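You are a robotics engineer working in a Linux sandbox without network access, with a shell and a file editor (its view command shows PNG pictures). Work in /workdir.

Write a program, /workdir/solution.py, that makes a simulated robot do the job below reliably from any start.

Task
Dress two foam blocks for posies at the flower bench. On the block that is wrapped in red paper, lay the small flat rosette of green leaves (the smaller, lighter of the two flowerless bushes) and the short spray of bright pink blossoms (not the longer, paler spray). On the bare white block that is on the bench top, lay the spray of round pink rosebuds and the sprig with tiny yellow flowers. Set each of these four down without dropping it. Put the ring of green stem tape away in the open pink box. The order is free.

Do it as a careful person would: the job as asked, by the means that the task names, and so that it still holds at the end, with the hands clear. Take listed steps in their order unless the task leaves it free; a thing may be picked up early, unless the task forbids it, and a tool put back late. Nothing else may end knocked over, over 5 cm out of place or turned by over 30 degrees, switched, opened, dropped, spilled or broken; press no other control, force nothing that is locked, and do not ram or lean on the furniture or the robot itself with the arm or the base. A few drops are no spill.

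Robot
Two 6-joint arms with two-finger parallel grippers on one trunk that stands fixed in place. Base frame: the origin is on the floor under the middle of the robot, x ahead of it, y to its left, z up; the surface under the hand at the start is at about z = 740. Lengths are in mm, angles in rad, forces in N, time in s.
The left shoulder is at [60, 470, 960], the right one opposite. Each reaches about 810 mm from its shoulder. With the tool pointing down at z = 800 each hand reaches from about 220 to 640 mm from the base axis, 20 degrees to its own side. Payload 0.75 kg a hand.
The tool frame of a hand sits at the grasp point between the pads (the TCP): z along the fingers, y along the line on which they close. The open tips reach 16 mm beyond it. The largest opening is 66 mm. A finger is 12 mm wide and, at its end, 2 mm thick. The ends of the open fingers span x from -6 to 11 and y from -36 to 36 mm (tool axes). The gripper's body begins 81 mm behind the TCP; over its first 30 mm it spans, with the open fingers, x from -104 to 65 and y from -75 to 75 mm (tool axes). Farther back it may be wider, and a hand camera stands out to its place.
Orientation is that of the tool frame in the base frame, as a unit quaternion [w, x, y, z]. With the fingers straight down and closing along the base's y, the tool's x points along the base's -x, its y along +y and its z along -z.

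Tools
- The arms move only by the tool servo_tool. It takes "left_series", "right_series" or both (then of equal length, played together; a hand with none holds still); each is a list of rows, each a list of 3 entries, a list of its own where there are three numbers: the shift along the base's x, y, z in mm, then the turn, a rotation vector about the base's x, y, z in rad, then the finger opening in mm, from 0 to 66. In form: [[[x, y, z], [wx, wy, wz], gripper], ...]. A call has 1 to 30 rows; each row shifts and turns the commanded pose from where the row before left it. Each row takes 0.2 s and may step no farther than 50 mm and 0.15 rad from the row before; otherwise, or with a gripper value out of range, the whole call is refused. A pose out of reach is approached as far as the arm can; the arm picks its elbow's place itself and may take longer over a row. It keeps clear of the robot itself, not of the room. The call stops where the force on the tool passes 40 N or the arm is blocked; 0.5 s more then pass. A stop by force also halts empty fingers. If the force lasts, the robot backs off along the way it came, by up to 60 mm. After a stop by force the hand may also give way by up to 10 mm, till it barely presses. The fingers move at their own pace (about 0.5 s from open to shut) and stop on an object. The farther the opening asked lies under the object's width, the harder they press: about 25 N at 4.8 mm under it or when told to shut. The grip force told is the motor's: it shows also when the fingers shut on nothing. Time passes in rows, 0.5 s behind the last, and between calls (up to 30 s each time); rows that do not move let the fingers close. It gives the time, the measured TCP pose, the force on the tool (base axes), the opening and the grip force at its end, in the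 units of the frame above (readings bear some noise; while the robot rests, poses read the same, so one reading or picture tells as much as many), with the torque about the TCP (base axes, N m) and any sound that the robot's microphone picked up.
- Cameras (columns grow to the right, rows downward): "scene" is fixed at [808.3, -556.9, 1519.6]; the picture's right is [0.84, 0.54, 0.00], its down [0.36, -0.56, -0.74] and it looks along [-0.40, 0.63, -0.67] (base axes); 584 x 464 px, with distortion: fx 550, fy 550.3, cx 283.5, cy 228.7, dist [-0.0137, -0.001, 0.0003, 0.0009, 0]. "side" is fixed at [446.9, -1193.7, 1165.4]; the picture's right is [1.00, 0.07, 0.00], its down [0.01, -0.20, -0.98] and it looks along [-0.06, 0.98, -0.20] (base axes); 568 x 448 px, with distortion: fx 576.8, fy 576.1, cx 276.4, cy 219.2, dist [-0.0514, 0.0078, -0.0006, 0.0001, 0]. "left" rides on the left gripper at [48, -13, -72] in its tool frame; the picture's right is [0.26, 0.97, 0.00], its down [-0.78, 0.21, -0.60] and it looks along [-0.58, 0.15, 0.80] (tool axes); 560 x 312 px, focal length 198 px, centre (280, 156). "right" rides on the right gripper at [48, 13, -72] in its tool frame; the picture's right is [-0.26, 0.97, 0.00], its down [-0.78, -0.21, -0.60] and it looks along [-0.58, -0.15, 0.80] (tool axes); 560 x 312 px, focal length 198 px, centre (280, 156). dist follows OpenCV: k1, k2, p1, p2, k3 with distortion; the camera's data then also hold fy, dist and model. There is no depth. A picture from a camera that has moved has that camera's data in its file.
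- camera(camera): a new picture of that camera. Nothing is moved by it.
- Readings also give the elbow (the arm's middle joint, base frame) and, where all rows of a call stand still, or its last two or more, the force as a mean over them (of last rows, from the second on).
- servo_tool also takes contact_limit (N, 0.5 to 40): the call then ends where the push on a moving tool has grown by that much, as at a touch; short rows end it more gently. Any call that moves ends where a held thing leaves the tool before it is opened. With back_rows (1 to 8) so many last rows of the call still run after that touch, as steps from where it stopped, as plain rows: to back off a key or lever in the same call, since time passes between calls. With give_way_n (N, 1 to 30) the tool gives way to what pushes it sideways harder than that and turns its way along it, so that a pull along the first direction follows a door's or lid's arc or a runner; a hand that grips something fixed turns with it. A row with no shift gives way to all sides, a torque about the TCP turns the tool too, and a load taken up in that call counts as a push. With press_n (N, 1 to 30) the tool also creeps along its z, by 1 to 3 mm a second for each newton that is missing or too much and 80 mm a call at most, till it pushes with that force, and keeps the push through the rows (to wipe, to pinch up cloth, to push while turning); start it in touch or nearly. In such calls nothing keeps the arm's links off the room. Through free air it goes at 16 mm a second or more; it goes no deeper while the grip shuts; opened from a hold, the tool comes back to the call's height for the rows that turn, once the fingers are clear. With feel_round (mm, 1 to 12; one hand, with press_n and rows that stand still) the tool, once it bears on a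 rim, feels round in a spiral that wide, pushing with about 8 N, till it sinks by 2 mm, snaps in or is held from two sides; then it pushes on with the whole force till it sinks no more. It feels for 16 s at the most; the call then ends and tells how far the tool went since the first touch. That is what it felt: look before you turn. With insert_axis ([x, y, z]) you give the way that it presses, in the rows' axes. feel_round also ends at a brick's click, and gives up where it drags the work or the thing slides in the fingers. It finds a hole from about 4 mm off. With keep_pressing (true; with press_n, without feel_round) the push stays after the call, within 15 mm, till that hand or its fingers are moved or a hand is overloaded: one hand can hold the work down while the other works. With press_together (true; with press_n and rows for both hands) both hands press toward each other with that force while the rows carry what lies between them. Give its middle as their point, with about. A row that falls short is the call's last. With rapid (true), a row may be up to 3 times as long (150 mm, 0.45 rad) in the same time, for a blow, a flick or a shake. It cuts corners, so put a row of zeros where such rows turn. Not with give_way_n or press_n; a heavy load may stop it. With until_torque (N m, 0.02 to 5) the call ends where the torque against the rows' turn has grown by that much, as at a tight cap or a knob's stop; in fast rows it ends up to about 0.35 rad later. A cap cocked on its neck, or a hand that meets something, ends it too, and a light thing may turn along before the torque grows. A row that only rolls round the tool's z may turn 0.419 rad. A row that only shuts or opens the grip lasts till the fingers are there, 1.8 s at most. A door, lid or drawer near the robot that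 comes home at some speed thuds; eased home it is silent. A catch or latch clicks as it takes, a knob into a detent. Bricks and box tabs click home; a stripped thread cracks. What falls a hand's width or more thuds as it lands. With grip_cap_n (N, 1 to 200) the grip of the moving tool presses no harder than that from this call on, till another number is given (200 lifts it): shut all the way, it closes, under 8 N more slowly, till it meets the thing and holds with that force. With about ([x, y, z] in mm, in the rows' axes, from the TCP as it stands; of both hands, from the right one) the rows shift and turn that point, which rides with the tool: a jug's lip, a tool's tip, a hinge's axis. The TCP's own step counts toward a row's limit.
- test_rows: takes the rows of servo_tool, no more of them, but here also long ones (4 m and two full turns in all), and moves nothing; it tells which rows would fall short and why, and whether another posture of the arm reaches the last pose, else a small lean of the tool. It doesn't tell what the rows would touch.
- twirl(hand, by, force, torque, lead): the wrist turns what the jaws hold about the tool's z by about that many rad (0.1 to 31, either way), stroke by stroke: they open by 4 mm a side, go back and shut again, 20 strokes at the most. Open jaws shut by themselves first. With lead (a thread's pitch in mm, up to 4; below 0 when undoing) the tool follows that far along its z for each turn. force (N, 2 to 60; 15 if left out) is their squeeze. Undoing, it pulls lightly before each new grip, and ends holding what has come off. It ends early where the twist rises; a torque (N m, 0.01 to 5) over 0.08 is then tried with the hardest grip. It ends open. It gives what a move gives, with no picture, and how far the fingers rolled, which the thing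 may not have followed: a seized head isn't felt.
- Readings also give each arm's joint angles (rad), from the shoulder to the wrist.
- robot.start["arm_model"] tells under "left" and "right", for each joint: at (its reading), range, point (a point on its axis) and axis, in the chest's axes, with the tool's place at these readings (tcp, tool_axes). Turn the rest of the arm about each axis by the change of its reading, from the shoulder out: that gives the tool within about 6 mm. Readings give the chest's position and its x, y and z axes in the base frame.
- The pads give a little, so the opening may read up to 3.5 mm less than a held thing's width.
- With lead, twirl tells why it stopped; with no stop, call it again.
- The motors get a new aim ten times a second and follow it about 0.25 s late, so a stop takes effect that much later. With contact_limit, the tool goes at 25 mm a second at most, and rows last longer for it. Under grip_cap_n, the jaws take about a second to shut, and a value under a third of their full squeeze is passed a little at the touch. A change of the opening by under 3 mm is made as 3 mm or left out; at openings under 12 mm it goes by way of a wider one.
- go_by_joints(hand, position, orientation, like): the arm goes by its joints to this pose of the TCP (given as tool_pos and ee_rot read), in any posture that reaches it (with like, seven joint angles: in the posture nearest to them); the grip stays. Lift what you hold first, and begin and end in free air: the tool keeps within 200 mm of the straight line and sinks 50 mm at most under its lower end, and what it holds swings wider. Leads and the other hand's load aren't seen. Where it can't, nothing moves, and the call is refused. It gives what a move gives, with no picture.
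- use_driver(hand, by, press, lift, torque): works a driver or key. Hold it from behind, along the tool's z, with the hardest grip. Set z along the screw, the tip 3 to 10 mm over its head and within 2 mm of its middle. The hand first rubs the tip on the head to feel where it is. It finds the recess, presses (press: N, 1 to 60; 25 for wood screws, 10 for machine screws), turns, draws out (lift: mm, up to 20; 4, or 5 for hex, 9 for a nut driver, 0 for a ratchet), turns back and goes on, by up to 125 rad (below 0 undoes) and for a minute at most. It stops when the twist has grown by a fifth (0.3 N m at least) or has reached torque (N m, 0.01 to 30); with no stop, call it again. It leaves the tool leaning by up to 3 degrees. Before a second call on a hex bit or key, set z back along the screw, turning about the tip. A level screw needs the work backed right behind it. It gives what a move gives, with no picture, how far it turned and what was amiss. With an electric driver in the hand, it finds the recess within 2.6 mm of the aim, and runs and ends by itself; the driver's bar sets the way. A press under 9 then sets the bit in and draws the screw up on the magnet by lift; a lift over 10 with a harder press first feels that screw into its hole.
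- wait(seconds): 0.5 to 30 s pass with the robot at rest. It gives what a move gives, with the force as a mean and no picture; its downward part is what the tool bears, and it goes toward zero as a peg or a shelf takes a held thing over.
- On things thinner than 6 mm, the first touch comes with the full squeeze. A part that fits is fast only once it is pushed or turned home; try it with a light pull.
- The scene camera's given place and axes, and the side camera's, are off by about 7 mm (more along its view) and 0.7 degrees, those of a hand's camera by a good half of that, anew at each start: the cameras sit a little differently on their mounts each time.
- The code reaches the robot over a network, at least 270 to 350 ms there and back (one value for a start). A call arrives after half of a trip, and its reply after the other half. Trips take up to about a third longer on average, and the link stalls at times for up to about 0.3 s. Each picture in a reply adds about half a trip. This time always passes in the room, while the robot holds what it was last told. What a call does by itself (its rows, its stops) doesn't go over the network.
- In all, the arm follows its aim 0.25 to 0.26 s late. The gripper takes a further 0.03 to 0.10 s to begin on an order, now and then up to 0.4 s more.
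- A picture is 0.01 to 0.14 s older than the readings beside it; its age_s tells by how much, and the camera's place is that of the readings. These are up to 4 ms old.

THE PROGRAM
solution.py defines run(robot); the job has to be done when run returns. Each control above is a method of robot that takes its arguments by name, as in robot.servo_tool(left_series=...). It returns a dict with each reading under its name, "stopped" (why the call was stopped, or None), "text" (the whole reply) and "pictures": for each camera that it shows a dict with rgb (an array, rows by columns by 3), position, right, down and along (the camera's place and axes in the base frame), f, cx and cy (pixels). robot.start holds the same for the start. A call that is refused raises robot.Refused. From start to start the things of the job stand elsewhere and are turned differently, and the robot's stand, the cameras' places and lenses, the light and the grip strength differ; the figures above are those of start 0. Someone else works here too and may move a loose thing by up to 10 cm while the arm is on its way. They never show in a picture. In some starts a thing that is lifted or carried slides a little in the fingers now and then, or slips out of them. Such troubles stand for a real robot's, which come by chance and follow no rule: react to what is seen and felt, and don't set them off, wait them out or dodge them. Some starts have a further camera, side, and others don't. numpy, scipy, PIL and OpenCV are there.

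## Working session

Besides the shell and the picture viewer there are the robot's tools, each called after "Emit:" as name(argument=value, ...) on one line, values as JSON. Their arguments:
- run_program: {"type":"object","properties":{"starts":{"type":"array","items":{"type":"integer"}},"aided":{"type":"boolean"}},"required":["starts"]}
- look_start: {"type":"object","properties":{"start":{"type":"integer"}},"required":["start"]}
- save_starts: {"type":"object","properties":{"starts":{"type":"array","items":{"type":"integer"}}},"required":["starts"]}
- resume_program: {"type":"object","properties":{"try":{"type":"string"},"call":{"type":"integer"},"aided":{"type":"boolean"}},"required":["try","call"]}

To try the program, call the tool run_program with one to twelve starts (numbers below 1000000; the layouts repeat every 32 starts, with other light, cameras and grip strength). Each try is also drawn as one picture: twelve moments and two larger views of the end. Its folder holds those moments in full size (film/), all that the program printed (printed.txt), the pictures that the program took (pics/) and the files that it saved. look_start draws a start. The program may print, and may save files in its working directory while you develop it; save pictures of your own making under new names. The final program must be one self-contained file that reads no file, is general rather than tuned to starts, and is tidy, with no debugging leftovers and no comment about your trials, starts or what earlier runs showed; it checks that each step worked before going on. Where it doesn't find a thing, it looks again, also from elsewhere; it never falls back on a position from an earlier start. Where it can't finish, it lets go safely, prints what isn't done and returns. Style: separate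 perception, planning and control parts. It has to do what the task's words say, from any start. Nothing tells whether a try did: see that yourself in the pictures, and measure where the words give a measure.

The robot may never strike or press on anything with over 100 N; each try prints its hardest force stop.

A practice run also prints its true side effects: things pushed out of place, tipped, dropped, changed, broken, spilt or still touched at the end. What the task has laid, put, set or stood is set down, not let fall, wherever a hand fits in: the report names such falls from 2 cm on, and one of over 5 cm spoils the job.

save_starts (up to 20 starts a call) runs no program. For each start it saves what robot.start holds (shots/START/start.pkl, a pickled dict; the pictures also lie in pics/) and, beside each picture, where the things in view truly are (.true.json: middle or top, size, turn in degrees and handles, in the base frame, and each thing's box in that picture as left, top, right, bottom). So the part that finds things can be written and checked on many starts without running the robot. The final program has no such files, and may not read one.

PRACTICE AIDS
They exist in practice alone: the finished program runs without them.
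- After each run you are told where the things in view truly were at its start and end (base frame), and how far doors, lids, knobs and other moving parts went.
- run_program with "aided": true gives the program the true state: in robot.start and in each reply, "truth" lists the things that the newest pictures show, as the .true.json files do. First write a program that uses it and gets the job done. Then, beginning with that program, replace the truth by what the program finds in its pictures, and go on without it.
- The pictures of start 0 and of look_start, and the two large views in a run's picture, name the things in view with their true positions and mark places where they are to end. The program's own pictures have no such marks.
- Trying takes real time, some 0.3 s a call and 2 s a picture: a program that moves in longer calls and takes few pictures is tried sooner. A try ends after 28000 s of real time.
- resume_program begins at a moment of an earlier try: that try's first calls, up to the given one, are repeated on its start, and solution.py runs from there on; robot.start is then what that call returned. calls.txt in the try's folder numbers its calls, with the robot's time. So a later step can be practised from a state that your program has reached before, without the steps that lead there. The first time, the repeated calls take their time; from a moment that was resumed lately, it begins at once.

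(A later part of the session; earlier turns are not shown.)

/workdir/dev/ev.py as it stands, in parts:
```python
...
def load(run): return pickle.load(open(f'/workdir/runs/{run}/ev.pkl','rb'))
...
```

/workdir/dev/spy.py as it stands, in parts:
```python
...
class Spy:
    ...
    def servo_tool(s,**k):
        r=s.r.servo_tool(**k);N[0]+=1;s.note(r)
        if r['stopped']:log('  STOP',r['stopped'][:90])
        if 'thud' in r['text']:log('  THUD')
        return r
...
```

Emit:
run_program(starts=[0,2,3,4,5,6], aided=true)

```text
start 0: the program ran to its end; ended at 376 s after 170 calls; force stops 1, the hardest at 40 N; side effects: none; picture: runs/013_start0/film.png
truly, at the start (base frame, mm): light leafy bush middle [251.0, 204.0, 766.0], turned -178.0 degrees; wrapped foam block middle [309.0, 29.0, 761.0], turned -107.0 degrees; rosebud spray middle [397.0, 442.0, 758.0], turned 163.0 degrees; foam block middle [390.0, 190.0, 763.0], turned -90.0 degrees; mimosa sprig middle [539.0, 18.0, 760.0], turned -94.0 degrees; bright blossom spray middle [685.0, 219.0, 766.0], turned -90.0 degrees; green stem tape middle [229.0, -212.0, 746.0], turned -84.0 degrees; gift box middle [370.0, -270.0, 788.0], turned -90.0 degrees; black paper offcut middle [557.0, -147.0, 744.0], its own corners [[483.0, -90.0, 756.0], [500.0, -205.0, 751.0], [625.0, -229.0, 741.0], [619.0, -65.0, 740.0]], 100% lying open; short maroon offcut middle [586.0, -159.0, 742.0], its own corners [[545.0, -131.0, 742.0], [530.0, -206.0, 748.0], [641.0, -234.0, 741.0], [628.0, -65.0, 740.0]], 100% lying open; gold wrapping sheet middle [537.0, -323.0, 747.0], its own corners [[449.0, -251.0, 750.0], [465.0, -412.0, 740.0], [624.0, -398.0, 740.0], [610.0, -234.0, 740.0]],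 100% lying open; red wrapping square middle [676.0, 76.0, 740.0], its own corners [[621.0, 156.0, 740.0], [570.0, 27.0, 740.0], [742.0, -13.0, 740.0], [773.0, 133.0, 740.0]], 100% lying open
truly, at the end (base frame, mm): light leafy bush middle [270.0, 15.0, 807.0], turned -7.0 degrees; wrapped foam block middle [309.0, 28.0, 761.0], turned -107.0 degrees; rosebud spray middle [344.0, 194.0, 799.0], turned 70.0 degrees; foam block middle [390.0, 190.0, 763.0], turned -90.0 degrees; mimosa sprig middle [424.0, 213.0, 800.0], turned -19.0 degrees; bright blossom spray middle [327.0, 27.0, 807.0], turned 102.0 degrees; green stem tape middle [363.0, -272.0, 750.0], turned 48.0 degrees; gift box middle [370.0, -270.0, 788.0], turned -90.0 degrees; gold wrapping sheet middle [537.0, -323.0, 747.0], its own corners [[449.0, -251.0, 750.0], [465.0, -412.0, 740.0], [624.0, -398.0, 740.0], [610.0, -234.0, 740.0]], 100% lying open; small grey offcut middle [590.0, -393.0, 747.0], its own corners [[567.0, -328.0, 754.0], [571.0, -396.0, 745.0], [612.0, -504.0, 741.0], [610.0, -343.0, 753.0]], 100% lying open; long grey sheet middle [658.0, -408.0, 744.0], its own corners [[504.0, -302.0, 753.0], [476.0, -449.0, 740.0], [812.0, -514.0, 738.0], [840.0, -366.0, 747.0]], 100% lying open; gold-edged maroon offcut middle [679.0, -352.0, 749.0], its own corners [[529.0, -213.0, 748.0], [505.0, -380.0, 747.0], [844.0, -446.0, 742.0], [837.0, -369.0, 751.0]], 100% lying open; square maroon offcut middle [656.0, -295.0, 750.0], its own corners [[647.0, -221.0, 741.0], [582.0, -274.0, 750.0], [665.0, -384.0, 751.0], [731.0, -301.0, 752.0]], 100% lying open

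start 2: the program ran to its end; ended at 821 s after 370 calls; force stops 1, the hardest at 41 N; side effects: bouquet base was pushed out of place; picture: runs/013_start2/film.png
truly, at the start (base frame, mm): light leafy bush middle [277.0, 283.0, 766.0], turned -90.0 degrees; wrapped foam block middle [350.0, 64.0, 761.0], turned -45.0 degrees; rosebud spray middle [365.0, 496.0, 756.0], turned -82.0 degrees; foam block middle [442.0, 276.0, 763.0], turned 169.0 degrees; mimosa sprig middle [590.0, 68.0, 759.0], turned -91.0 degrees; bright blossom spray middle [735.0, 269.0, 766.0], turned -90.0 degrees; green stem tape middle [340.0, -118.0, 746.0], turned 103.0 degrees; gift box middle [317.0, -289.0, 788.0], turned 38.0 degrees; black paper offcut middle [607.0, -97.0, 744.0], its own corners [[533.0, -40.0, 756.0], [550.0, -155.0, 751.0], [675.0, -179.0, 741.0], [669.0, -15.0, 740.0]], 100% lying open; short maroon offcut middle [636.0, -109.0, 742.0], its own corners [[595.0, -81.0, 742.0], [580.0, -156.0, 748.0], [691.0, -184.0, 741.0], [678.0, -15.0, 740.0]], 100% lying open; gold wrapping sheet middle [587.0, -273.0, 747.0], its own corners [[499.0, -201.0, 750.0], [515.0, -362.0, 740.0], [674.0, -348.0, 740.0], [660.0, -184.0, 740.0]], 100% lying open
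truly, at the end (base frame, mm): light leafy bush middle [229.0, -10.0, 766.0], turned 89.0 degrees; wrapped foam block middle [451.0, -83.0, 761.0], turned 0.0 degrees; rosebud spray middle [365.0, 496.0, 756.0], turned -82.0 degrees; foam block middle [429.0, 286.0, 763.0], turned 167.0 degrees; mimosa sprig middle [426.0, 308.0, 801.0], turned 59.0 degrees; bright blossom spray middle [517.0, 25.0, 782.0], turned -73.0 degrees; green stem tape middle [321.0, -283.0, 750.0], turned 66.0 degrees; gift box middle [317.0, -289.0, 788.0], turned 38.0 degrees; gold wrapping sheet middle [587.0, -273.0, 747.0], its own corners [[499.0, -201.0, 750.0], [515.0, -362.0, 740.0], [674.0, -348.0, 740.0], [660.0, -184.0, 740.0]], 100% lying open; small grey offcut middle [640.0, -343.0, 747.0], its own corners [[617.0, -278.0, 754.0], [621.0, -346.0, 745.0], [662.0, -454.0, 741.0], [660.0, -293.0, 753.0]], 100% lying open
Setback: the fingers can't get round the leaf rosette.
Setback: the fingers can't get round the leaf rosette.
Setback: the fingers missed the leaf rosette.
Setback: the fingers missed the leaf rosette.
Setback: the leaf rosette has moved.
Setback: the yellow sprig is out of reach.
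Setback: the rosebud spray can't be found.
Not done: the leaf rosette is not in its place.
Not done: the rosebud spray is not in its place.

start 3: the program ran to its end; ended at 583 s after 248 calls; force stops 0; side effects: none; picture: runs/013_start3/film.png
truly, at the start (base frame, mm): light leafy bush middle [277.0, 283.0, 766.0], turned -90.0 degrees; wrapped foam block middle [410.0, 47.0, 761.0], turned 127.0 degrees; rosebud spray middle [442.0, 476.0, 759.0], turned 133.0 degrees; foam block middle [445.0, 239.0, 763.0], turned -8.0 degrees; mimosa sprig middle [590.0, 68.0, 760.0], turned -92.0 degrees; bright blossom spray middle [735.0, 270.0, 766.0], turned -90.0 degrees; green stem tape middle [276.0, -128.0, 746.0], turned 87.0 degrees; gift box middle [402.0, -340.0, 788.0], turned -13.0 degrees; black paper offcut middle [607.0, -97.0, 744.0], its own corners [[533.0, -40.0, 756.0], [550.0, -154.0, 751.0], [675.0, -179.0, 741.0], [669.0, -15.0, 740.0]], 100% lying open; short maroon offcut middle [636.0, -109.0, 742.0], its own corners [[595.0, -81.0, 742.0], [580.0, -156.0, 748.0], [691.0, -184.0, 741.0], [678.0, -15.0, 740.0]], 100% lying open; gold wrapping sheet middle [587.0, -273.0, 747.0], its own corners [[499.0, -201.0, 750.0], [515.0, -362.0, 740.0], [674.0, -348.0, 740.0], [660.0, -184.0, 740.0]], 100% lying open
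truly, at the end (base frame, mm): light leafy bush middle [428.0, 71.0, 807.0], turned 140.0 degrees; wrapped foam block middle [410.0, 47.0, 761.0], turned 127.0 degrees; rosebud spray middle [476.0, 205.0, 828.0], turned 145.0 degrees; foam block middle [431.0, 217.0, 763.0], turned -1.0 degrees; mimosa sprig middle [441.0, 148.0, 808.0], turned 89.0 degrees; bright blossom spray middle [389.0, 58.0, 806.0], turned -95.0 degrees; green stem tape middle [393.0, -337.0, 750.0], turned -33.0 degrees; gift box middle [402.0, -340.0, 788.0], turned -13.0 degrees; gold wrapping sheet middle [587.0, -273.0, 747.0], its own corners [[499.0, -201.0, 750.0], [515.0, -362.0, 740.0], [674.0, -348.0, 740.0], [660.0, -184.0, 740.0]], 100% lying open
Setback: the rosebud spray has moved.
Setback: the rosebud spray is out of reach.
Setback: the rosebud spray has moved.
Setback: the rosebud spray has moved.
Setback: the rosebud spray has moved.
Not done: the rosebud spray is not in its place.

start 4: the program ran to its end; ended at 622 s after 316 calls; force stops 0; side effects: none; picture: runs/013_start4/film.png
truly, at the start (base frame, mm): light leafy bush middle [277.0, 283.0, 766.0], turned -90.0 degrees; wrapped foam block middle [422.0, -1.0, 761.0], turned -165.0 degrees; rosebud spray middle [362.0, 506.0, 756.0], turned -134.0 degrees; foam block middle [445.0, 229.0, 763.0], turned 86.0 degrees; mimosa sprig middle [590.0, 68.0, 759.0], turned -91.0 degrees; bright blossom spray middle [735.0, 269.0, 766.0], turned -90.0 degrees; green stem tape middle [282.0, -262.0, 746.0], turned -3.0 degrees; gift box middle [413.0, -254.0, 788.0], turned -1.0 degrees
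truly, at the end (base frame, mm): light leafy bush middle [409.0, -60.0, 807.0], turned 70.0 degrees; wrapped foam block middle [432.0, -14.0, 761.0], turned -163.0 degrees; rosebud spray middle [362.0, 506.0, 756.0], turned -134.0 degrees; foam block middle [445.0, 229.0, 763.0], turned 86.0 degrees; mimosa sprig middle [590.0, 68.0, 759.0], turned -91.0 degrees; bright blossom spray middle [380.0, 94.0, 790.0], turned -23.0 degrees; green stem tape middle [410.0, -258.0, 750.0], turned 107.0 degrees; gift box middle [413.0, -254.0, 788.0], turned -1.0 degrees; gold wrapping sheet middle [587.0, -273.0, 747.0], its own corners [[499.0, -201.0, 750.0], [515.0, -362.0, 740.0], [674.0, -348.0, 740.0], [660.0, -184.0, 740.0]], 100% lying open; small grey offcut middle [640.0, -343.0, 747.0], its own corners [[617.0, -278.0, 754.0], [621.0, -346.0, 745.0], [662.0, -454.0, 741.0], [660.0, -293.0, 753.0]], 100% lying open
truly, parts that move: tool drawer slides from 0 (shut) to 300 (open) mm: 0 at the start, 0 to 0 on the way, 0 at the end
Setback: the red block can't be found.
Setback: the yellow sprig can't be found.
Setback: the rosebud spray can't be found.
Not done: the leaf rosette is not in its place.
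Not done: the yellow sprig is not in its place.
Not done: the rosebud spray is not in its place.

start 5: the program ran to its end; ended at 378 s after 167 calls; force stops 0; side effects: none; picture: runs/013_start5/film.png
truly, at the start (base frame, mm): light leafy bush middle [277.0, 283.0, 766.0], turned -90.0 degrees; wrapped foam block middle [339.0, 75.0, 761.0], turned -179.0 degrees; rosebud spray middle [450.0, 535.0, 756.0], turned 5.0 degrees; foam block middle [439.0, 261.0, 763.0], turned 88.0 degrees; mimosa sprig middle [590.0, 68.0, 759.0], turned -91.0 degrees; bright blossom spray middle [735.0, 269.0, 766.0], turned -90.0 degrees; green stem tape middle [303.0, -160.0, 746.0], turned 129.0 degrees; gift box middle [381.0, -342.0, 788.0], turned -159.0 degrees
truly, at the end (base frame, mm): light leafy bush middle [366.0, 113.0, 812.0], turned 175.0 degrees; wrapped foam block middle [339.0, 76.0, 761.0], turned -179.0 degrees; rosebud spray middle [408.0, 269.0, 800.0], turned 51.0 degrees; foam block middle [439.0, 261.0, 763.0], turned 88.0 degrees; mimosa sprig middle [465.0, 276.0, 801.0], turned -28.0 degrees; bright blossom spray middle [341.0, 63.0, 804.0], turned -46.0 degrees; green stem tape middle [379.0, -346.0, 750.0], turned -176.0 degrees; gift box middle [381.0, -342.0, 788.0], turned -159.0 degrees; gold wrapping sheet middle [587.0, -273.0, 747.0], its own corners [[499.0, -201.0, 750.0], [515.0, -362.0, 740.0], [674.0, -348.0, 740.0], [660.0, -184.0, 740.0]], 100% lying open; small grey offcut middle [640.0, -343.0, 747.0], its own corners [[617.0, -278.0, 754.0], [621.0, -346.0, 745.0], [662.0, -454.0, 741.0], [660.0, -293.0, 753.0]], 100% lying open

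start 6: the program ran to its end; ended at 367 s after 164 calls; force stops 0; side effects: none; picture: runs/013_start6/film.png
truly, at the start (base frame, mm): light leafy bush middle [277.0, 283.0, 766.0], turned -90.0 degrees; wrapped foam block middle [380.0, 47.0, 761.0], turned -56.0 degrees; rosebud spray middle [431.0, 504.0, 756.0], turned -126.0 degrees; foam block middle [435.0, 238.0, 763.0], turned -91.0 degrees; mimosa sprig middle [590.0, 68.0, 759.0], turned -91.0 degrees; bright blossom spray middle [735.0, 269.0, 766.0], turned -90.0 degrees; green stem tape middle [280.0, -120.0, 746.0], turned -90.0 degrees; gift box middle [360.0, -280.0, 788.0], turned -34.0 degrees
truly, at the end (base frame, mm): light leafy bush middle [369.0, 15.0, 807.0], turned 166.0 degrees; wrapped foam block middle [380.0, 47.0, 761.0], turned -56.0 degrees; rosebud spray middle [406.0, 251.0, 800.0], turned 68.0 degrees; foam block middle [435.0, 238.0, 763.0], turned -91.0 degrees; mimosa sprig middle [467.0, 262.0, 800.0], turned -23.0 degrees; bright blossom spray middle [400.0, 72.0, 805.0], turned 150.0 degrees; green stem tape middle [359.0, -284.0, 750.0], turned 139.0 degrees; gift box middle [360.0, -280.0, 788.0], turned -34.0 degrees; gold wrapping sheet middle [587.0, -273.0, 747.0], its own corners [[499.0, -201.0, 750.0], [515.0, -362.0, 740.0], [674.0, -348.0, 740.0], [660.0, -184.0, 740.0]], 100% lying open; small grey offcut middle [640.0, -343.0, 747.0], its own corners [[617.0, -278.0, 754.0], [621.0, -346.0, 745.0], [662.0, -454.0, 741.0], [660.0, -293.0, 753.0]], 100% lying open
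```

```bash
cd /workdir; cut -c1-130 runs/013_start2/log.txt | sed -n '12,175p'
```

```text
 27 t62  moved? pink box False L0.78 seen0.34 d6
 28 t64  held 3,42,10 y109 t13 z869 gap7.6
 29 t66  settle -1,-2,-1 z 804 F 4,2,6
 29 t66  held 4,42,10 y109 t13 z784 gap7.6
 30 t68  settle -1,-1,-0 z 783 F -1,-0,6
 30 t68  held 4,42,11 y109 t14 z762 gap7.6
 30 t68 let go gap7.6 322,-284,762,67,14
 31 t69   ~ tape 322,-284,762,67,14 -> 321,-283,750,66,0
 37 t81 identify tape ring 2 L0.87 seen2.0 at 319,-284,740 y-2 t0 true 321,-283,750,66,0
 37 t81  moved? pink box False L0.86 seen0.88 d2
 37 t81  moved? pink box False L0.83 seen0.82 d3
 37 t81 PLACED tape ring True est 4,1,0 true 7,2,-38 t0
 50 t113 calibrated True 0.23 [-0.8 -2.6 -3.1] 1.7
 54 t127 identify blossom spray 2 L0.86 seen2.0 at 738,276,741 y1 t1 true 735,269,766,-90,9
 54 t127 grasp hold-47,8,50 c0.9 lean24 slack0.16 side23
 57 t141  moved? blossom spray False L0.86 seen0.93 d2
 59 t143  moved? blossom spray False L0.85 seen1.00 d1
 62 t148  settle 1,-0,-0 z 793 F -32,10,3
 63 t151   ~ blossom 735,269,766,-90,9 -> 738,265,766,-97,9
 64 t153  squeeze gap12.8
 65 t155   ~ blossom 739,265,766,-97,9 -> 732,268,773,-97,6
 65 t155  held 33,17,45 y-98 t6 z773 gap11.4
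 67 t162  held 28,16,44 y-99 t4 z838 gap8.4
 68 t162  moved? red block False L0.25 seen0.00 d0
 69 t165  held 36,17,45 y-100 t5 z816 gap8.4
 71 t167  settle 245,123,-6 z 849 F 28,-10,-3
 71 t167  held 35,16,46 y-100 t5 z813 gap8.4
 75 t171  settle 232,113,15 z 848 F 26,-12,-3
 75 t171  held 36,16,46 y-101 t4 z813 gap8.4
 75 t171 let go gap8.4 648,214,813,-114,4
 76 t172   ~ blossom 648,214,813,-114,4 -> 654,211,766,-114,9
 85 t183 identify blossom spray 2 L0.75 seen2.0 at 661,213,742 y-22 t8 true 654,211,766,-114,9
 91 t192 identify blossom spray 2 L0.78 seen2.0 at 664,211,742 y-23 t10 true 654,211,766,-114,9
 91 t192  moved? red block False L0.58 seen0.87 d4
 91 t192  moved? red block False L0.58 seen0.99 d3
 91 t192 PLACED blossom spray False est 121,324,2 true 111,319,5 t9
 97 t201 identify blossom spray 2 L0.78 seen1.9 at 666,210,741 y-23 t12 true 654,211,766,-114,9
 97 t201 grasp hold-47,8,50 c0.3 lean13 slack0.27 side-46
100 t213  moved? blossom spray False L0.80 seen0.97 d4
102 t220  moved? blossom spray False L0.78 seen0.84 d3
105 t225  settle -1,1,-1 z 789 F -19,8,4
107 t230  squeeze gap14.4
108 t232   ~ blossom 655,210,767,-116,10 -> 648,212,779,-117,8
108 t232  held -47,-5,25 y-94 t8 z779 gap10.4
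109 t243   ~ white 442,276,763,169,0 -> 429,286,763,167,0
109 t243   ~ yellow 590,68,759,-91,32 -> 583,76,766,-103,59
110 t245  held -41,12,25 y-95 t4 z892 gap6.2
111 t245  moved? red block False L0.65 seen0.20 d3
112 t250  held -51,4,24 y265 t4 z866 gap6.2
114 t253  settle -1,1,5 z 860 F -3,3,5
114 t253  held -50,4,25 y264 t11 z838 gap6.2
115 t255  settle 2,-0,2 z 836 F 2,-2,5
115 t255  held -50,3,26 y264 t10 z812 gap6.2
115 t255 let go gap6.2 361,80,812,159,10
116 t256   ~ blossom 361,80,812,159,10 -> 367,86,805,157,12
123 t270 identify blossom spray 2 L0.75 seen1.5 at 359,91,776 y-113 t3 true 367,86,805,157,12
123 t270  moved? red block True L0.37 seen0.17 d3
128 t279 identify red block 2 L0.73 seen1.0 at 351,66,740 y-45 t0 true 350,63,761,-45,0
128 t279 PLACED blossom spray True est -12,24,36 true -4,28,44 t12
133 t290 identify leaf rosette 2 L0.93 seen1.0 at 281,288,739 y88 t7 true 277,283,766,-90,2
133 t290 grasp hold15,47,27 c0.1 lean0 slack0.21 side50
135 t296  moved? leaf rosette False L0.93 seen1.00 d1
137 t301  moved? leaf rosette False L0.76 seen0.61 d3
142 t309  settle 1,-2,2 z 760 F -12,1,36
143 t313   ~ leaf 277,283,766,-90,2 -> 283,280,766,-83,3
144 t315  squeeze gap44.8
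145 t317   ~ leaf 283,280,766,-83,2 -> 280,288,792,-88,3
145 t317  held 52,21,-4 y-175 t3 z792 gap43.4
146 t321  held 43,13,11 y-176 t3 z944 gap43.2
147 t321  moved? red block False L0.32 seen0.06 d9
148 t326  held 47,11,-20 y184 t13 z871 gap43.2
150 t329  settle -2,1,2 z 833 F -10,13,3
150 t329  held 46,12,-21 y183 t15 z849 gap43.2
152 t333  settle 2,-0,0 z 810 F -0,1,4
152 t333  held 45,10,-29 y186 t24 z834 gap42.4
152 t333 let go gap42.4 339,45,834,56,24
153 t334   ~ leaf 339,45,834,56,24 -> 315,41,819,63,20
154 t336   ~ leaf 315,41,819,63,20 -> 315,44,819,68,20
160 t349 identify leaf rosette 2 L0.83 seen1.9 at 320,53,779 y-112 t31 true 315,45,819,68,20
160 t349  moved? red block False L0.68 seen0.39 d3
160 t349  moved? red block False L0.54 seen0.36 d3
160 t349 PLACED leaf rosette False est -12,-31,39 true -11,-38,58 t20
165 t358 identify leaf rosette 2 L0.87 seen2.0 at 317,51,776 y-110 t27 true 315,45,819,68,20
165 t358 grasp hold15,47,27 c1.1 lean6 slack0.33 side34
168 t364  moved? leaf rosette False L0.90 seen1.00 d3
170 t366  moved? leaf rosette False L0.92 seen1.00 d3
175 t372  settle 56,77,201 z 1013 F -7,9,-1
177 t375 ! take the fingers can't get round the leaf rosette
183 t384 identify leaf rosette 2 L0.91 seen2.0 at 319,49,773 y-110 t27 true 315,45,819,68,20
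183 t384 grasp hold15,47,27 c1.0 lean6 slack0.32 side33
186 t390  moved? leaf rosette False L0.91 seen1.00 d4
189 t394  moved? leaf rosette False L0.95 seen1.00 d5
194 t400  settle 30,64,201 z 1016 F -2,5,1
196 t403 ! take the fingers can't get round the leaf rosette
202 t411 identify leaf rosette 2 L0.93 seen2.0 at 325,42,764 y-101 t39 true 315,45,819,68,20
202 t411 grasp hold15,47,27 c0.2 lean0 slack0.44 side-20
204 t416  moved? leaf rosette False L0.97 seen0.97 d3
206 t421  moved? leaf rosette False L0.82 seen0.89 d5
207 t423   ~ leaf 314,45,818,68,20 -> 310,48,818,68,20
207 t423   ~ blossom 367,88,805,155,12 -> 362,89,805,152,12
208 t424   ~ leaf 310,48,818,68,20 -> 307,43,812,70,10
208 t424   ~ blossom 362,89,805,152,12 -> 353,103,811,158,24
209 t426   ~ leaf 307,43,812,70,10 -> 302,36,811,71,13
210 t428   ~ leaf 302,36,811,71,13 -> 302,36,804,71,14
210 t428   ~ red 349,64,760,-45,0 -> 349,64,756,-45,0
210 t428   ~ blossom 353,103,811,158,24 -> 353,104,804,158,24
211 t429   ~ leaf 302,36,804,71,14 -> 302,37,801,71,14
211 t429   ~ blossom 353,104,804,158,24 -> 353,104,801,158,24
211 t429  settle -1,-2,1 z 816 F -8,10,8
212 t434   ~ leaf 302,37,801,71,14 -> 242,5,771,114,8
212 t434   ~ red 349,65,755,-45,0 -> 351,71,761,-44,0
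212 t434   ~ blossom 353,104,801,158,24 -> 355,111,811,159,24
213 t435  squeeze gap0.0
213 t435 let go gap0.0 
216 t440 ! take the fingers missed the leaf rosette
220 t452 identify leaf rosette 2 L0.92 seen2.0 at 269,24,760 y-64 t46 true 242,5,771,114,8
224 t463 identify leaf rosette 2 L0.97 seen2.0 at 261,23,754 y-39 t65 true 242,5,771,114,8
224 t463 grasp hold15,47,27 c0.4 lean6 slack0.59 side8
226 t470  moved? leaf rosette False L0.97 seen1.00 d4
228 t475  moved? leaf rosette False L0.89 seen0.92 d5
232 t481  settle 1,-1,0 z 810 F -3,6,3
233 t486   ~ leaf 240,5,772,116,7 -> 232,0,766,108,2
234 t488  squeeze gap0.0
234 t488 let go gap0.0 
237 t493 ! take the fingers missed the leaf rosette
241 t502 identify leaf rosette 2 L0.97 seen2.0 at 257,20,753 y-35 t68 true 232,0,766,108,2
241 t502 grasp hold15,47,27 c0.6 lean6 slack0.56 side-3
243 t509  moved? leaf rosette False L0.26 seen0.01 d1
245 t514  moved? leaf rosette True L0.84 seen0.98 d13
247 t518 ! take the leaf rosette has moved
251 t526 identify yellow sprig 2 L0.70 seen2.0 at 600,63,752 y9 t44 true 583,76,766,-103,59
251 t526 grasp None
251 t526 ! take the yellow sprig is out of reach
256 t536 identify yellow sprig 2 None true 583,76,766,-103,59
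272 t567 identify yellow sprig 6 L0.80 seen5.1 at 596,70,748 y7 t31 true 583,76,766,-103,59
277 t579 identify yellow sprig 2 L0.90 seen1.7 at 596,73,752 y7 t34 true 583,76,766,-103,59
277 t579 grasp hold7,57,27 c1.5 lean22 slack0.22 side-55
280 t588  moved? yellow sprig False L0.94 seen0.64 d2
282 t596  moved? yellow sprig False L0.86 seen0.71 d2
287 t603  settle 3,2,1 z 764 F -3,6,7
288 t607   ~ yellow 583,76,766,-103,59 -> 583,72,766,-97,57
289 t608  squeeze gap16.8
290 t611   ~ yellow 582,72,766,-98,57 -> 578,74,775,-96,57
290 t611  held -54,-27,17 y-104 t57 z775 gap14.2
292 t623  held -44,-14,14 y269 t29 z872 gap11.4
293 t623  moved? white block False L0.25 seen0.00 d0
294 t627  held -43,-24,14 y-88 t27 z866 gap11.4
296 t630  settle -3,0,-2 z 840 F -3,3,5
296 t630  held -43,-23,14 y-85 t27 z824 gap11.4
297 t632  settle -1,-1,-0 z 819 F -5,2,6
297 t632  held -43,-23,14 y-86 t27 z803 gap11.4
297 t632 let go gap11.4 425,308,803,60,27
305 t650 identify yellow sprig 2 L0.76 seen0.8 at 425,320,780 y149 t7 true 426,308,801,59,24
305 t650  moved? white block True L0.52 seen0.14 d11
311 t664 identify white block 2 L0.93 seen0.8 at 429,290,740 y168 t0 true 429,286,763,167,0
311 t664 PLACED yellow sprig True est 11,-29,40 true 8,-21,38 t24
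318 t680 identify rosebud spray 2 L0.58 seen1.1 at 441,372,783 y109 t160 true 365,496,756,-82,26
323 t689 identify rosebud spray 2 None true 365,496,756,-82,26
337 t719 identify rosebud spray 5 None true 365,496,756,-82,26
341 t739   ~ blossom 355,111,811,159,24 -> 369,119,810,177,20
347 t754   ~ red 351,72,761,-44,0 -> 364,62,750,-38,6
347 t754   ~ blossom 367,120,811,178,22 -> 408,124,793,-151,39
348 t756   ~ leaf 232,0,766,108,2 -> 229,-8,766,93,2
348 t756   ~ red 364,62,750,-38,6 -> 376,33,759,-29,0
```

```bash
cd /workdir && sed -n '62,78p' runs/013_start2/calls.txt | cut -c1-330; grep -h STOP runs/013*/log.txt; sed -n '168,176p' runs/013_start2/calls.txt | cut -c1-330
```

```text
62 148.2 s servo_tool
63 151.3 s servo_tool
64 152.7 s servo_tool
65 154.8 s servo_tool
66 160.9 s servo_tool
67 162.1 s servo_tool
68 162.5 s camera
69 164.6 s servo_tool
70 165.6 s servo_tool
71 166.7 s servo_tool
72 167.7 s servo_tool
73 168.8 s servo_tool
74 169.8 s servo_tool
75 170.9 s servo_tool
76 172.3 s servo_tool
77 174.2 s servo_tool
78 175.8 s servo_tool
154 t341   STOP stopped in row 2 (left hand): the force on the tool passed its limit at 40 N (the readings
353 t771   STOP stopped in row 20 (left hand): the force on the tool passed its limit at 41 N (the reading
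168 364.8 s camera
169 366.5 s servo_tool
170 366.8 s camera
171 368.2 s servo_tool
172 369.2 s servo_tool
173 370.3 s servo_tool
174 371.4 s servo_tool
175 372.4 s servo_tool
176 374.2 s servo_tool
```

View /workdir/runs/013_start2/film.png

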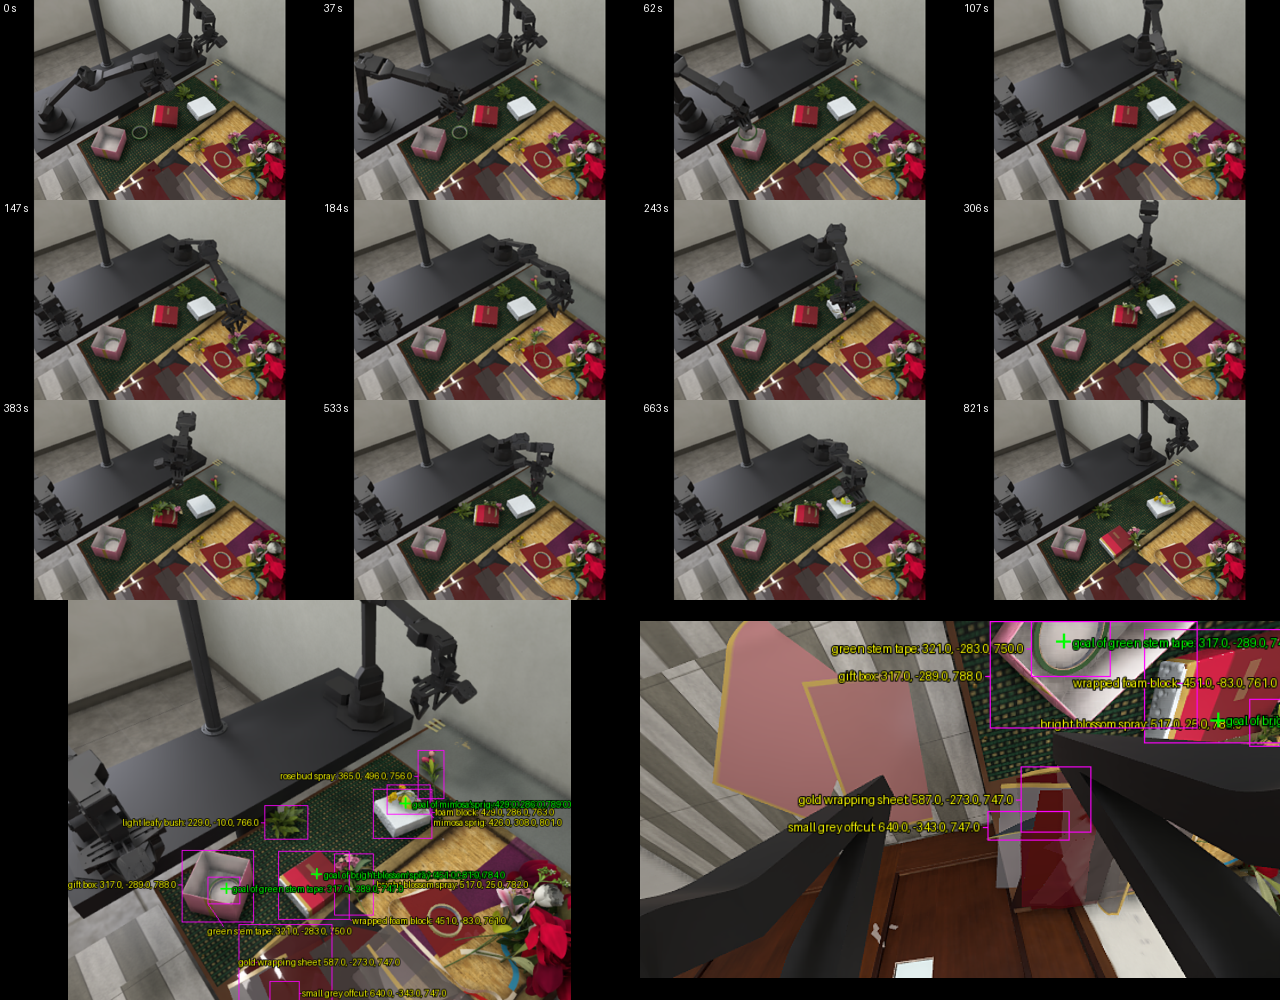

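```bash
cd /workdir && cat > solution.py <<'E'
def run(robot):
    print(robot.start['text'][:1500]); print(robot.start['stopped'])
    r=robot.servo_tool(left_series=[[[0,0,0],[0,0,0],0]]*2); print(r['text'][:900])
    r=robot.servo_tool(left_series=[[[-8,-4,0],[0,0,0],0]]*10); print(r['text'][:900])
E
```

```text
(no output)
```

Emit:
resume_program(try="013_start2", call=67)

```text
start 2: the program ran to its end; ended at 166 s after 2 calls; force stops 0; side effects: blossom is still touched; picture: runs/014_start2/film.png
truly, at the start (base frame, mm): light leafy bush middle [277.0, 283.0, 766.0], turned -90.0 degrees; wrapped foam block middle [350.0, 64.0, 761.0], turned -45.0 degrees; rosebud spray middle [365.0, 496.0, 756.0], turned -82.0 degrees; foam block middle [442.0, 276.0, 763.0], turned 169.0 degrees; mimosa sprig middle [590.0, 68.0, 759.0], turned -91.0 degrees; bright blossom spray middle [735.0, 269.0, 766.0], turned -90.0 degrees; green stem tape middle [340.0, -118.0, 746.0], turned 103.0 degrees; gift box middle [317.0, -289.0, 788.0], turned 38.0 degrees; black paper offcut middle [607.0, -97.0, 744.0], its own corners [[533.0, -40.0, 756.0], [550.0, -155.0, 751.0], [675.0, -179.0, 741.0], [669.0, -15.0, 740.0]], 100% lying open; short maroon offcut middle [636.0, -109.0, 742.0], its own corners [[595.0, -81.0, 742.0], [580.0, -156.0, 748.0], [691.0, -184.0, 741.0], [678.0, -15.0, 740.0]], 100% lying open; gold wrapping sheet middle [587.0, -273.0, 747.0], its own corners [[499.0, -201.0, 750.0], [515.0, -362.0, 740.0], [674.0, -348.0, 740.0], [660.0, -184.0, 740.0]], 100% lying open
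truly, at the end (base frame, mm): light leafy bush middle [277.0, 283.0, 766.0], turned -90.0 degrees; wrapped foam block middle [350.0, 64.0, 761.0], turned -45.0 degrees; rosebud spray middle [365.0, 496.0, 756.0], turned -82.0 degrees; foam block middle [442.0, 276.0, 763.0], turned 169.0 degrees; mimosa sprig middle [590.0, 68.0, 759.0], turned -91.0 degrees; bright blossom spray middle [645.0, 233.0, 813.0], turned -93.0 degrees; green stem tape middle [321.0, -283.0, 750.0], turned 66.0 degrees; gift box middle [317.0, -289.0, 788.0], turned 38.0 degrees; red wrapping square middle [726.0, 126.0, 740.0], its own corners [[671.0, 206.0, 740.0], [620.0, 77.0, 740.0], [792.0, 37.0, 740.0], [823.0, 183.0, 740.0]], 100% lying open; narrow tape roll middle [736.0, 121.0, 747.0], turned -90.0 degrees; free end of the tape middle [741.0, 120.0, 747.0], its own corners [[698.0, 142.0, 741.0], [698.0, 142.0, 752.0], [694.0, 108.0, 753.0], [694.0, 108.0, 741.0]], 34% lying open; lily stem middle [818.0, 161.0, 805.0], turned -87.0 degrees; pale blossom spray middle [821.0, 213.0, 773.0], turned -101.0 degrees; long cream ribbon middle [767.0, 50.0, 747.0], its own corners [[630.0, 167.0, 752.0], [998.0, 42.0, 766.0], [996.0, 34.0, 757.0], [630.0, 167.0, 740.0]], 73% lying open; peony bud stem middle [828.0, 324.0, 780.0], turned -88.0 degrees; white rose spray middle [875.0, 199.0, 841.0], turned -107.0 degrees
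4.3, 868.4]
left_ee_rot: [0.003, 0.989, 0.007, 0.149]
left_wrist_force: [-5.9, 2.1, 2.3]
left_moment: [-0.07, -0.29, -0.06]
left_finger_gap: 8.4
left_finger_force: 8.0
left_joint angles: [0.333, 1.18, 0.0, 0.257, -0.096, 1.419, -2.794]
left_elbow: [344.0, 372.0, 1019.0]
left hand out of reach, approached as far as the arm can: row 2 (row 2: joint 2 at its end (1 is at the shoulder); short by 8.0 mm and 0.122 rad)
right_tool_pos: [328.4, -433.9, 1032.7]
right_ee_rot: [-0.001, -0.03, 1.0, 0.006]
right_wrist_force: [1.0, 0.0, 0.1]
right_moment: [0.0, 0.02, 0.04]
right_finger_gap: 65.8
right_finger_force: 0.1
right_joint angles: [0.124, -0.286, 0.0, 1.963, 0.014, 1.464, 0.061]
right_elbow: [33.0, -473.1, 1265.0]
left joints allow a turn about the tool's z of: [0.175, -5.76]
chest position: [0.0, -0.0, 959.9]
chest axes: [[1.0, 0.0, 0.0], [0.0, 1.0, 0.0], [0.0, 0.0, 1.0]]
None
t: 163.4
left_tool_pos: [683.5, 274.2, 868.5]
left_ee_rot: [0.003, 0.989, 0.007, 0.149]
left_wrist_force: [-6.2, 2.1, 3.3]
left_mean force: [-5.92, 2.64, 3.35]
left_moment: [-0.09, -0.26, -0.07]
left_finger_gap: 8.4
left_finger_force: 7.9
left_joint angles: [0.333, 1.18, 0.0, 0.255, -0.096, 1.421, -2.794]
left_elbow: [344.0, 372.0, 1019.0]
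right_tool_pos: [328.4, -433.9, 1032.7]
right_ee_rot: [-0.001, -0.03, 1.0, 0.006]
right_wrist_force: [3.0, 0.2, 0.9]
right_mean force: [1.56, 0.07, -0.39]
right_moment: [0.03, 0.0, -0.03]
right_finger_gap: 65.8
right_finger_force: 0.1
right_joint angles: [0.124, -0.286, 0.0, 1.963, 0.014, 1.464, 0.061]
right_elbow: [33.0, -473.1, 1265.0]
left joints allow a turn about the tool's z of: [0.175, -5.76]
chest position: [0.0, -0.0, 959.9]
chest axes: [[1.0, 0.0, 0.0], [0.0, 1.0, 0.0], [0.0, 0.0, 1.0]]
t: 166.2
left_tool_pos: [600.3, 236.3, 844.2]
left_ee_rot: [-0.006, 0.991, 0.008, 0.13]
left_wrist_force: [25.2, -11.7, -3.4]
left_moment: [0.09, 0.35, 0.04]
left_finger_gap: 8.4
left_finger_force: 8.0
left_joint angles: [0.45, 0.798, 0.0, 1.077, -0.147, 1.04, -2.616]
left_elbow: [290.9, 358.0, 1127.1]
right_tool_pos: [328.4, -433.9, 1032.7]
right_ee_rot: [-0.001, -0.03, 1.0, 0.007]
right_wrist_force: [1.7, 0.6, -0.4]
right_moment: [0.03, -0.03, 0.02]
right_finger_gap: 65.8
right_finger_force: 0.0
right_joint angles: [0.124, -0.286, 0.0, 1.963, 0.014, 1.464, 0.061]
right_elbow: [33.0, -473.1, 1265.0]
left joints allow a turn about the tool's z of: [0.349, -5.585]
chest position: [0.0, -0.0, 959.9]
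chest axes: [[1.0, 0.0, 0.0], [0.0, 1.0, 0.0], [0.0, 0.0, 1.0]]
```

```bash
cd /workdir; grep -v -e ' settle -\?[0-3],-\?[0-3],-\?[0-3] ' runs/013_start3/log.txt | cut -c1-120 | sed -n '17,125p'
```

```text
 32 t68   ~ tape 393,-339,763,-33,14 -> 393,-337,750,-33,0
 38 t79 identify tape ring 2 L0.83 seen2.0 at 393,-335,741 y2 t0 true 393,-337,750,-33,0
 38 t79  moved? pink box False L0.79 seen0.75 d2
 38 t79  moved? pink box False L0.82 seen0.88 d1
 38 t79 PLACED tape ring True est 2,8,1 true -9,1,-38 t0
 51 t111 calibrated True 0.21 [0.8 2.7 1.8] -0.5
 55 t127 identify blossom spray 2 L0.82 seen2.0 at 744,262,735 y-0 t1 true 735,270,766,-90,9
 55 t127 grasp hold-47,8,50 c1.2 lean30 slack0.19 side16
 58 t140  moved? blossom spray False L0.86 seen0.91 d1
 60 t143  moved? blossom spray False L0.83 seen1.00 d1
 63 t148   ~ blossom 735,270,766,-90,9 -> 739,269,766,-90,9
 65 t152   ~ blossom 739,269,766,-90,9 -> 739,269,766,-94,9
 66 t154  squeeze gap12.2
 67 t156   ~ blossom 739,269,766,-94,9 -> 733,271,776,-95,13
 67 t156  held 29,1,34 y-95 t13 z776 gap10.4
 68 t164  held 30,2,35 y-95 t13 z871 gap8.7
 69 t164  moved? red block False L0.55 seen0.19 d3
 70 t166  held 31,2,35 y-95 t16 z871 gap8.7
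 72 t169  held 31,3,35 y-96 t16 z837 gap8.7
 73 t171  held 31,3,35 y-96 t16 z816 gap8.7
 73 t171 let go gap8.7 392,55,816,-101,16
 74 t172   ~ blossom 392,55,816,-101,16 -> 397,52,805,-101,6
 80 t185 identify blossom spray 2 L0.84 seen2.0 at 403,46,772 y-11 t4 true 397,52,805,-101,6
 80 t185  moved? red block False L0.94 seen0.61 d0
 80 t185  moved? red block False L0.81 seen0.69 d2
 80 t185 PLACED blossom spray True est 7,11,33 true 12,7,44 t6
 84 t195 identify leaf rosette 2 L0.94 seen2.0 at 287,281,735 y87 t4 true 277,283,766,-90,2
 84 t195 grasp hold15,47,27 c0.0 lean0 slack0.30 side46
 87 t204  moved? leaf rosette False L0.90 seen0.75 d2
 89 t207  moved? leaf rosette False L0.85 seen0.76 d1
 94 t216  squeeze gap44.4
 95 t218   ~ leaf 278,281,766,-90,3 -> 272,286,798,-90,2
 95 t218  held 38,17,-6 y-177 t2 z798 gap44.2
 97 t228  held 50,25,-6 y183 t5 z880 gap44.4
 98 t228  moved? red block False L0.25 seen0.00 d0
 99 t229  held 49,24,-9 y183 t6 z878 gap44.2
101 t233  settle 0,0,-5 z 825 F 13,-11,2
101 t233  held 49,24,-8 y183 t6 z834 gap44.4
103 t236  held 50,23,-8 y183 t7 z820 gap44.4
103 t236 let go gap44.4 456,50,820,142,7
104 t237   ~ leaf 456,50,820,142,7 -> 455,51,807,145,3
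110 t246 identify leaf rosette 2 L0.79 seen1.7 at 467,43,770 y-40 t17 true 455,51,807,145,3
110 t246  moved? red block False L0.53 seen0.21 d3
110 t246  moved? red block True L0.49 seen0.36 d3
115 t258 identify red block 2 L0.52 seen0.5 at 418,44,739 y128 t0 true 410,47,761,127,0
115 t258 PLACED leaf rosette True est -31,-38,31 true -24,-38,46 t3
120 t268 identify yellow sprig 2 L0.92 seen1.7 at 598,60,736 y-1 t3 true 590,68,760,-92,33
120 t268 grasp hold7,57,27 c1.3 lean27 slack0.16 side-37
123 t279  moved? yellow sprig False L0.88 seen0.92 d2
125 t285  moved? yellow sprig False L0.90 seen0.81 d6
130 t295  squeeze gap12.8
131 t297   ~ yellow 590,68,760,-92,33 -> 585,71,774,-88,34
131 t297  held -40,-30,19 y-87 t34 z774 gap10.5
133 t309  held -49,-19,22 y282 t30 z867 gap9.4
134 t309  moved? white block False L0.94 seen0.59 d5
135 t313  held -44,-16,22 y-87 t33 z868 gap9.4
137 t316  held -44,-16,22 y-88 t34 z831 gap9.4
138 t318  held -44,-17,23 y-88 t34 z811 gap9.4
138 t318 let go gap9.4 425,268,811,59,34
139 t319   ~ yellow 425,268,811,59,34 -> 427,271,801,58,23
146 t336 identify yellow sprig 2 L0.90 seen1.4 at 432,271,777 y149 t9 true 427,271,801,59,23
146 t336  moved? white block False L0.97 seen0.59 d2
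146 t336  moved? white block False L0.96 seen0.61 d5
146 t336 PLACED yellow sprig True est 23,-31,38 true -22,29,38 t23
150 t348 identify rosebud spray 2 L0.55 seen1.9 at 453,483,739 y113 t7 true 442,476,759,133,31
150 t348 grasp hold-48,-51,20 c1.0 lean6 slack0.58 side68
152 t356  moved? rosebud spray True L0.39 seen0.65 d3
154 t360 ! take the rosebud spray has moved
158 t371 identify rosebud spray 2 L0.56 seen1.9 at 452,479,735 y120 t9 true 442,476,759,133,31
158 t371 grasp hold-48,-51,20 c1.2 lean6 slack0.23 side-66
161 t385  moved? rosebud spray False L0.68 seen0.72 d1
163 t389  moved? rosebud spray False L0.85 seen1.00 d2
168 t400  squeeze gap43.9
169 t402   ~ rosebud 442,477,759,133,31 -> 438,478,783,132,32
169 t402  held -72,-28,-2 y13 t32 z783 gap39.4
170 t407   ~ white 445,239,763,-8,0 -> 447,232,763,-7,0
170 t407   ~ yellow 427,271,801,59,23 -> 444,168,795,85,39
170 t407  held -66,-26,-6 y13 t24 z876 gap29.9
171 t407  moved? white block True L0.84 seen0.44 d9
172 t410  held -64,-29,-4 y13 t26 z849 gap27.7
174 t413   ~ leaf 456,50,807,144,3 -> 428,72,807,140,2
174 t413   ~ blossom 396,53,805,-100,6 -> 389,58,806,-95,7
174 t413  held -63,-28,-17 y-347 t23 z900 gap26.5
175 t413 identify white block 2 L0.71 seen0.8 at 454,243,739 y177 t0 true 447,232,763,-7,0
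176 t417  held -68,-22,-18 y17 t19 z905 gap26.4
177 t417  moved? white block False L0.42 seen0.09 d8
178 t421  held -70,-29,-15 y13 t34 z896 gap26.4
180 t425  held -69,-29,-16 y14 t35 z844 gap26.4
181 t427   ~ white 447,232,763,-7,0 -> 434,214,762,-2,0
181 t427   ~ yellow 445,168,795,88,33 -> 446,158,825,88,32
181 t427  held -60,-29,-32 y12 t49 z842 gap26.5
181 t427 let go gap26.5 449,214,842,141,49
182 t428   ~ rosebud 449,214,842,141,49 -> 467,205,831,158,74
182 t428   ~ yellow 446,158,825,88,32 -> 440,148,808,91,27
183 t430   ~ rosebud 467,205,831,158,74 -> 476,205,828,145,76
189 t444 identify rosebud spray 2 L0.60 seen2.0 at 450,90,779 y-57 t121 true 476,205,828,145,76
195 t457 identify rosebud spray 2 L0.71 seen2.0 at 476,190,778 y166 t81 true 476,205,828,145,76
199 t463 identify rosebud spray 2 L0.61 seen2.0 at 478,191,782 y166 t80 true 476,205,828,145,76
199 t463  moved? white block True L0.54 seen0.42 d13
205 t474 identify white block 2 L0.58 seen0.7 at 440,217,740 y-2 t0 true 431,217,763,-1,0
205 t474 PLACED rosebud spray False est 39,-25,43 true 45,-11,65 t76
211 t485 identify rosebud spray 2 L0.70 seen2.0 at 470,201,769 y161 t78 true 476,205,828,145,76
211 t485 grasp None
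211 t485 ! take the rosebud spray is out of reach
217 t500 identify rosebud spray 2 L0.62 seen1.5 at 470,197,788 y151 t72 true 476,205,828,145,76
217 t500 grasp hold4,24,12 c9.6 lean31 slack0.27 side9
220 t511  moved? rosebud spray True L0.15 seen0.12 d28
222 t516 ! take the rosebud spray has moved
227 t528 identify rosebud spray 2 L0.65 seen1.4 at 473,187,787 y162 t75 true 476,205,828,145,76
```

```bash
cd /workdir && grep -v -e ' settle -\?[0-3],-\?[0-3],-\?[0-3] ' runs/013_start4/log.txt | cut -c1-120 | sed -n '17,75p'; python3 -c "
import pickle;s=pickle.load(open('shots/1/start.pkl','rb'));print(s['arm_model']['left']['range'])"
```

```text
 37 t82  moved? pink box False L0.77 seen0.77 d1
 37 t82  moved? pink box False L0.85 seen0.85 d2
 37 t82 PLACED tape ring True est -3,-5,1 true -3,-4,-38 t0
 50 t114 calibrated True 0.23 [-5.   3.1  3.6] 2.6
 54 t128 identify blossom spray 2 L0.83 seen2.0 at 745,275,740 y1 t1 true 735,269,766,-90,9
 54 t128 grasp hold-47,8,50 c1.2 lean30 slack0.19 side15
 57 t142  moved? blossom spray False L0.84 seen0.83 d2
 59 t144  moved? blossom spray False L0.79 seen1.00 d2
 64 t153   ~ blossom 737,269,766,-90,9 -> 739,267,766,-96,9
 65 t155  squeeze gap12.2
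 66 t157   ~ blossom 739,267,766,-96,9 -> 732,271,775,-96,10
 66 t157  held 25,14,42 y-97 t10 z775 gap10.2
 68 t172  held 40,10,49 y262 t13 z864 gap8.9
 69 t172  moved? red block False L0.41 seen0.07 d5
 70 t174  held 39,10,49 y262 t13 z866 gap8.9
 72 t177  held 40,10,49 y262 t13 z829 gap8.9
 74 t180  held 40,10,49 y262 t12 z809 gap8.9
 74 t180 let go gap8.9 436,16,809,146,12
 75 t182   ~ blossom 436,16,809,146,12 -> 432,14,805,146,6
 76 t184   ~ blossom 432,14,805,146,6 -> 439,18,806,153,7
 81 t196 identify blossom spray 2 L0.73 seen2.0 at 446,26,781 y-116 t3 true 439,18,806,153,7
 81 t196  moved? red block False L0.90 seen0.50 d3
 81 t196  moved? red block False L0.89 seen0.41 d4
 81 t196 PLACED blossom spray True est -17,-17,41 true -20,-12,45 t7
 85 t207 identify leaf rosette 2 L0.93 seen2.0 at 287,289,736 y87 t3 true 277,283,766,-90,2
 85 t207 grasp hold15,47,27 c1.1 lean24 slack0.74 side-55
 87 t210  moved? leaf rosette False L0.95 seen0.92 d0
 89 t213  moved? leaf rosette False L0.96 seen0.92 d2
 92 t218   ~ leaf 277,283,766,-90,2 -> 281,286,766,-86,3
 93 t220   ~ leaf 281,286,766,-86,3 -> 284,283,766,-87,2
 94 t222  squeeze gap45.5
 95 t224   ~ leaf 284,283,766,-87,2 -> 280,283,796,-90,1
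 95 t224  held -42,-21,-22 y-177 t1 z796 gap44.6
 97 t232  held -53,-5,-23 y182 t15 z932 gap44.6
 98 t232  moved? red block False L0.66 seen0.21 d1
 99 t235  held -50,-3,-24 y183 t7 z863 gap44.2
101 t238  held -50,-3,-25 y184 t6 z833 gap44.2
103 t241   ~ blossom 439,19,806,153,7 -> 440,19,803,153,7
103 t241  settle 2,-2,6 z 815 F 3,-4,6
103 t241  held -50,-2,-26 y184 t6 z819 gap44.2
103 t241 let go gap44.2 407,-29,819,55,6
104 t243   ~ leaf 407,-29,819,55,6 -> 398,-29,815,53,14
104 t243   ~ blossom 440,19,803,153,7 -> 439,19,806,153,7
105 t245   ~ leaf 398,-29,815,53,14 -> 394,-25,815,56,15
105 t245   ~ blossom 439,19,806,153,7 -> 434,22,806,151,7
111 t252 identify leaf rosette 2 L0.88 seen2.0 at 402,-13,769 y-109 t42 true 396,-25,815,57,14
111 t252  moved? red block True L0.47 seen0.31 d4
117 t262 identify red block 2 None true 421,3,761,-164,0
126 t282   ~ leaf 396,-25,815,57,14 -> 403,-17,807,53,2
126 t282   ~ red 421,3,761,-164,0 -> 427,7,761,-167,0
126 t282   ~ blossom 434,22,806,151,7 -> 366,118,784,-63,156
128 t289   ~ leaf 403,-17,807,53,2 -> 403,-34,807,58,2
128 t289   ~ red 427,7,761,-167,0 -> 426,-10,761,-163,0
128 t289   ~ blossom 366,118,784,-63,156 -> 373,99,790,-24,127
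129 t292   ~ leaf 403,-34,807,58,2 -> 412,-41,810,60,8
129 t292   ~ red 426,-10,761,-163,0 -> 433,-10,760,-163,0
129 t292   ~ blossom 373,99,790,-24,127 -> 377,98,790,-21,127
131 t298   ~ leaf 412,-40,810,60,7 -> 409,-60,807,70,3
131 t298   ~ red 433,-10,760,-163,0 -> 432,-14,760,-163,0
[[-3.05433, 3.05433], [-1.81514, 1.22173], [0.0, 0.0], [0.03491, 3.10669], [-3.05433, 3.05433], [-1.8326, 2.19911], [-3.05433, 3.05433]]
```

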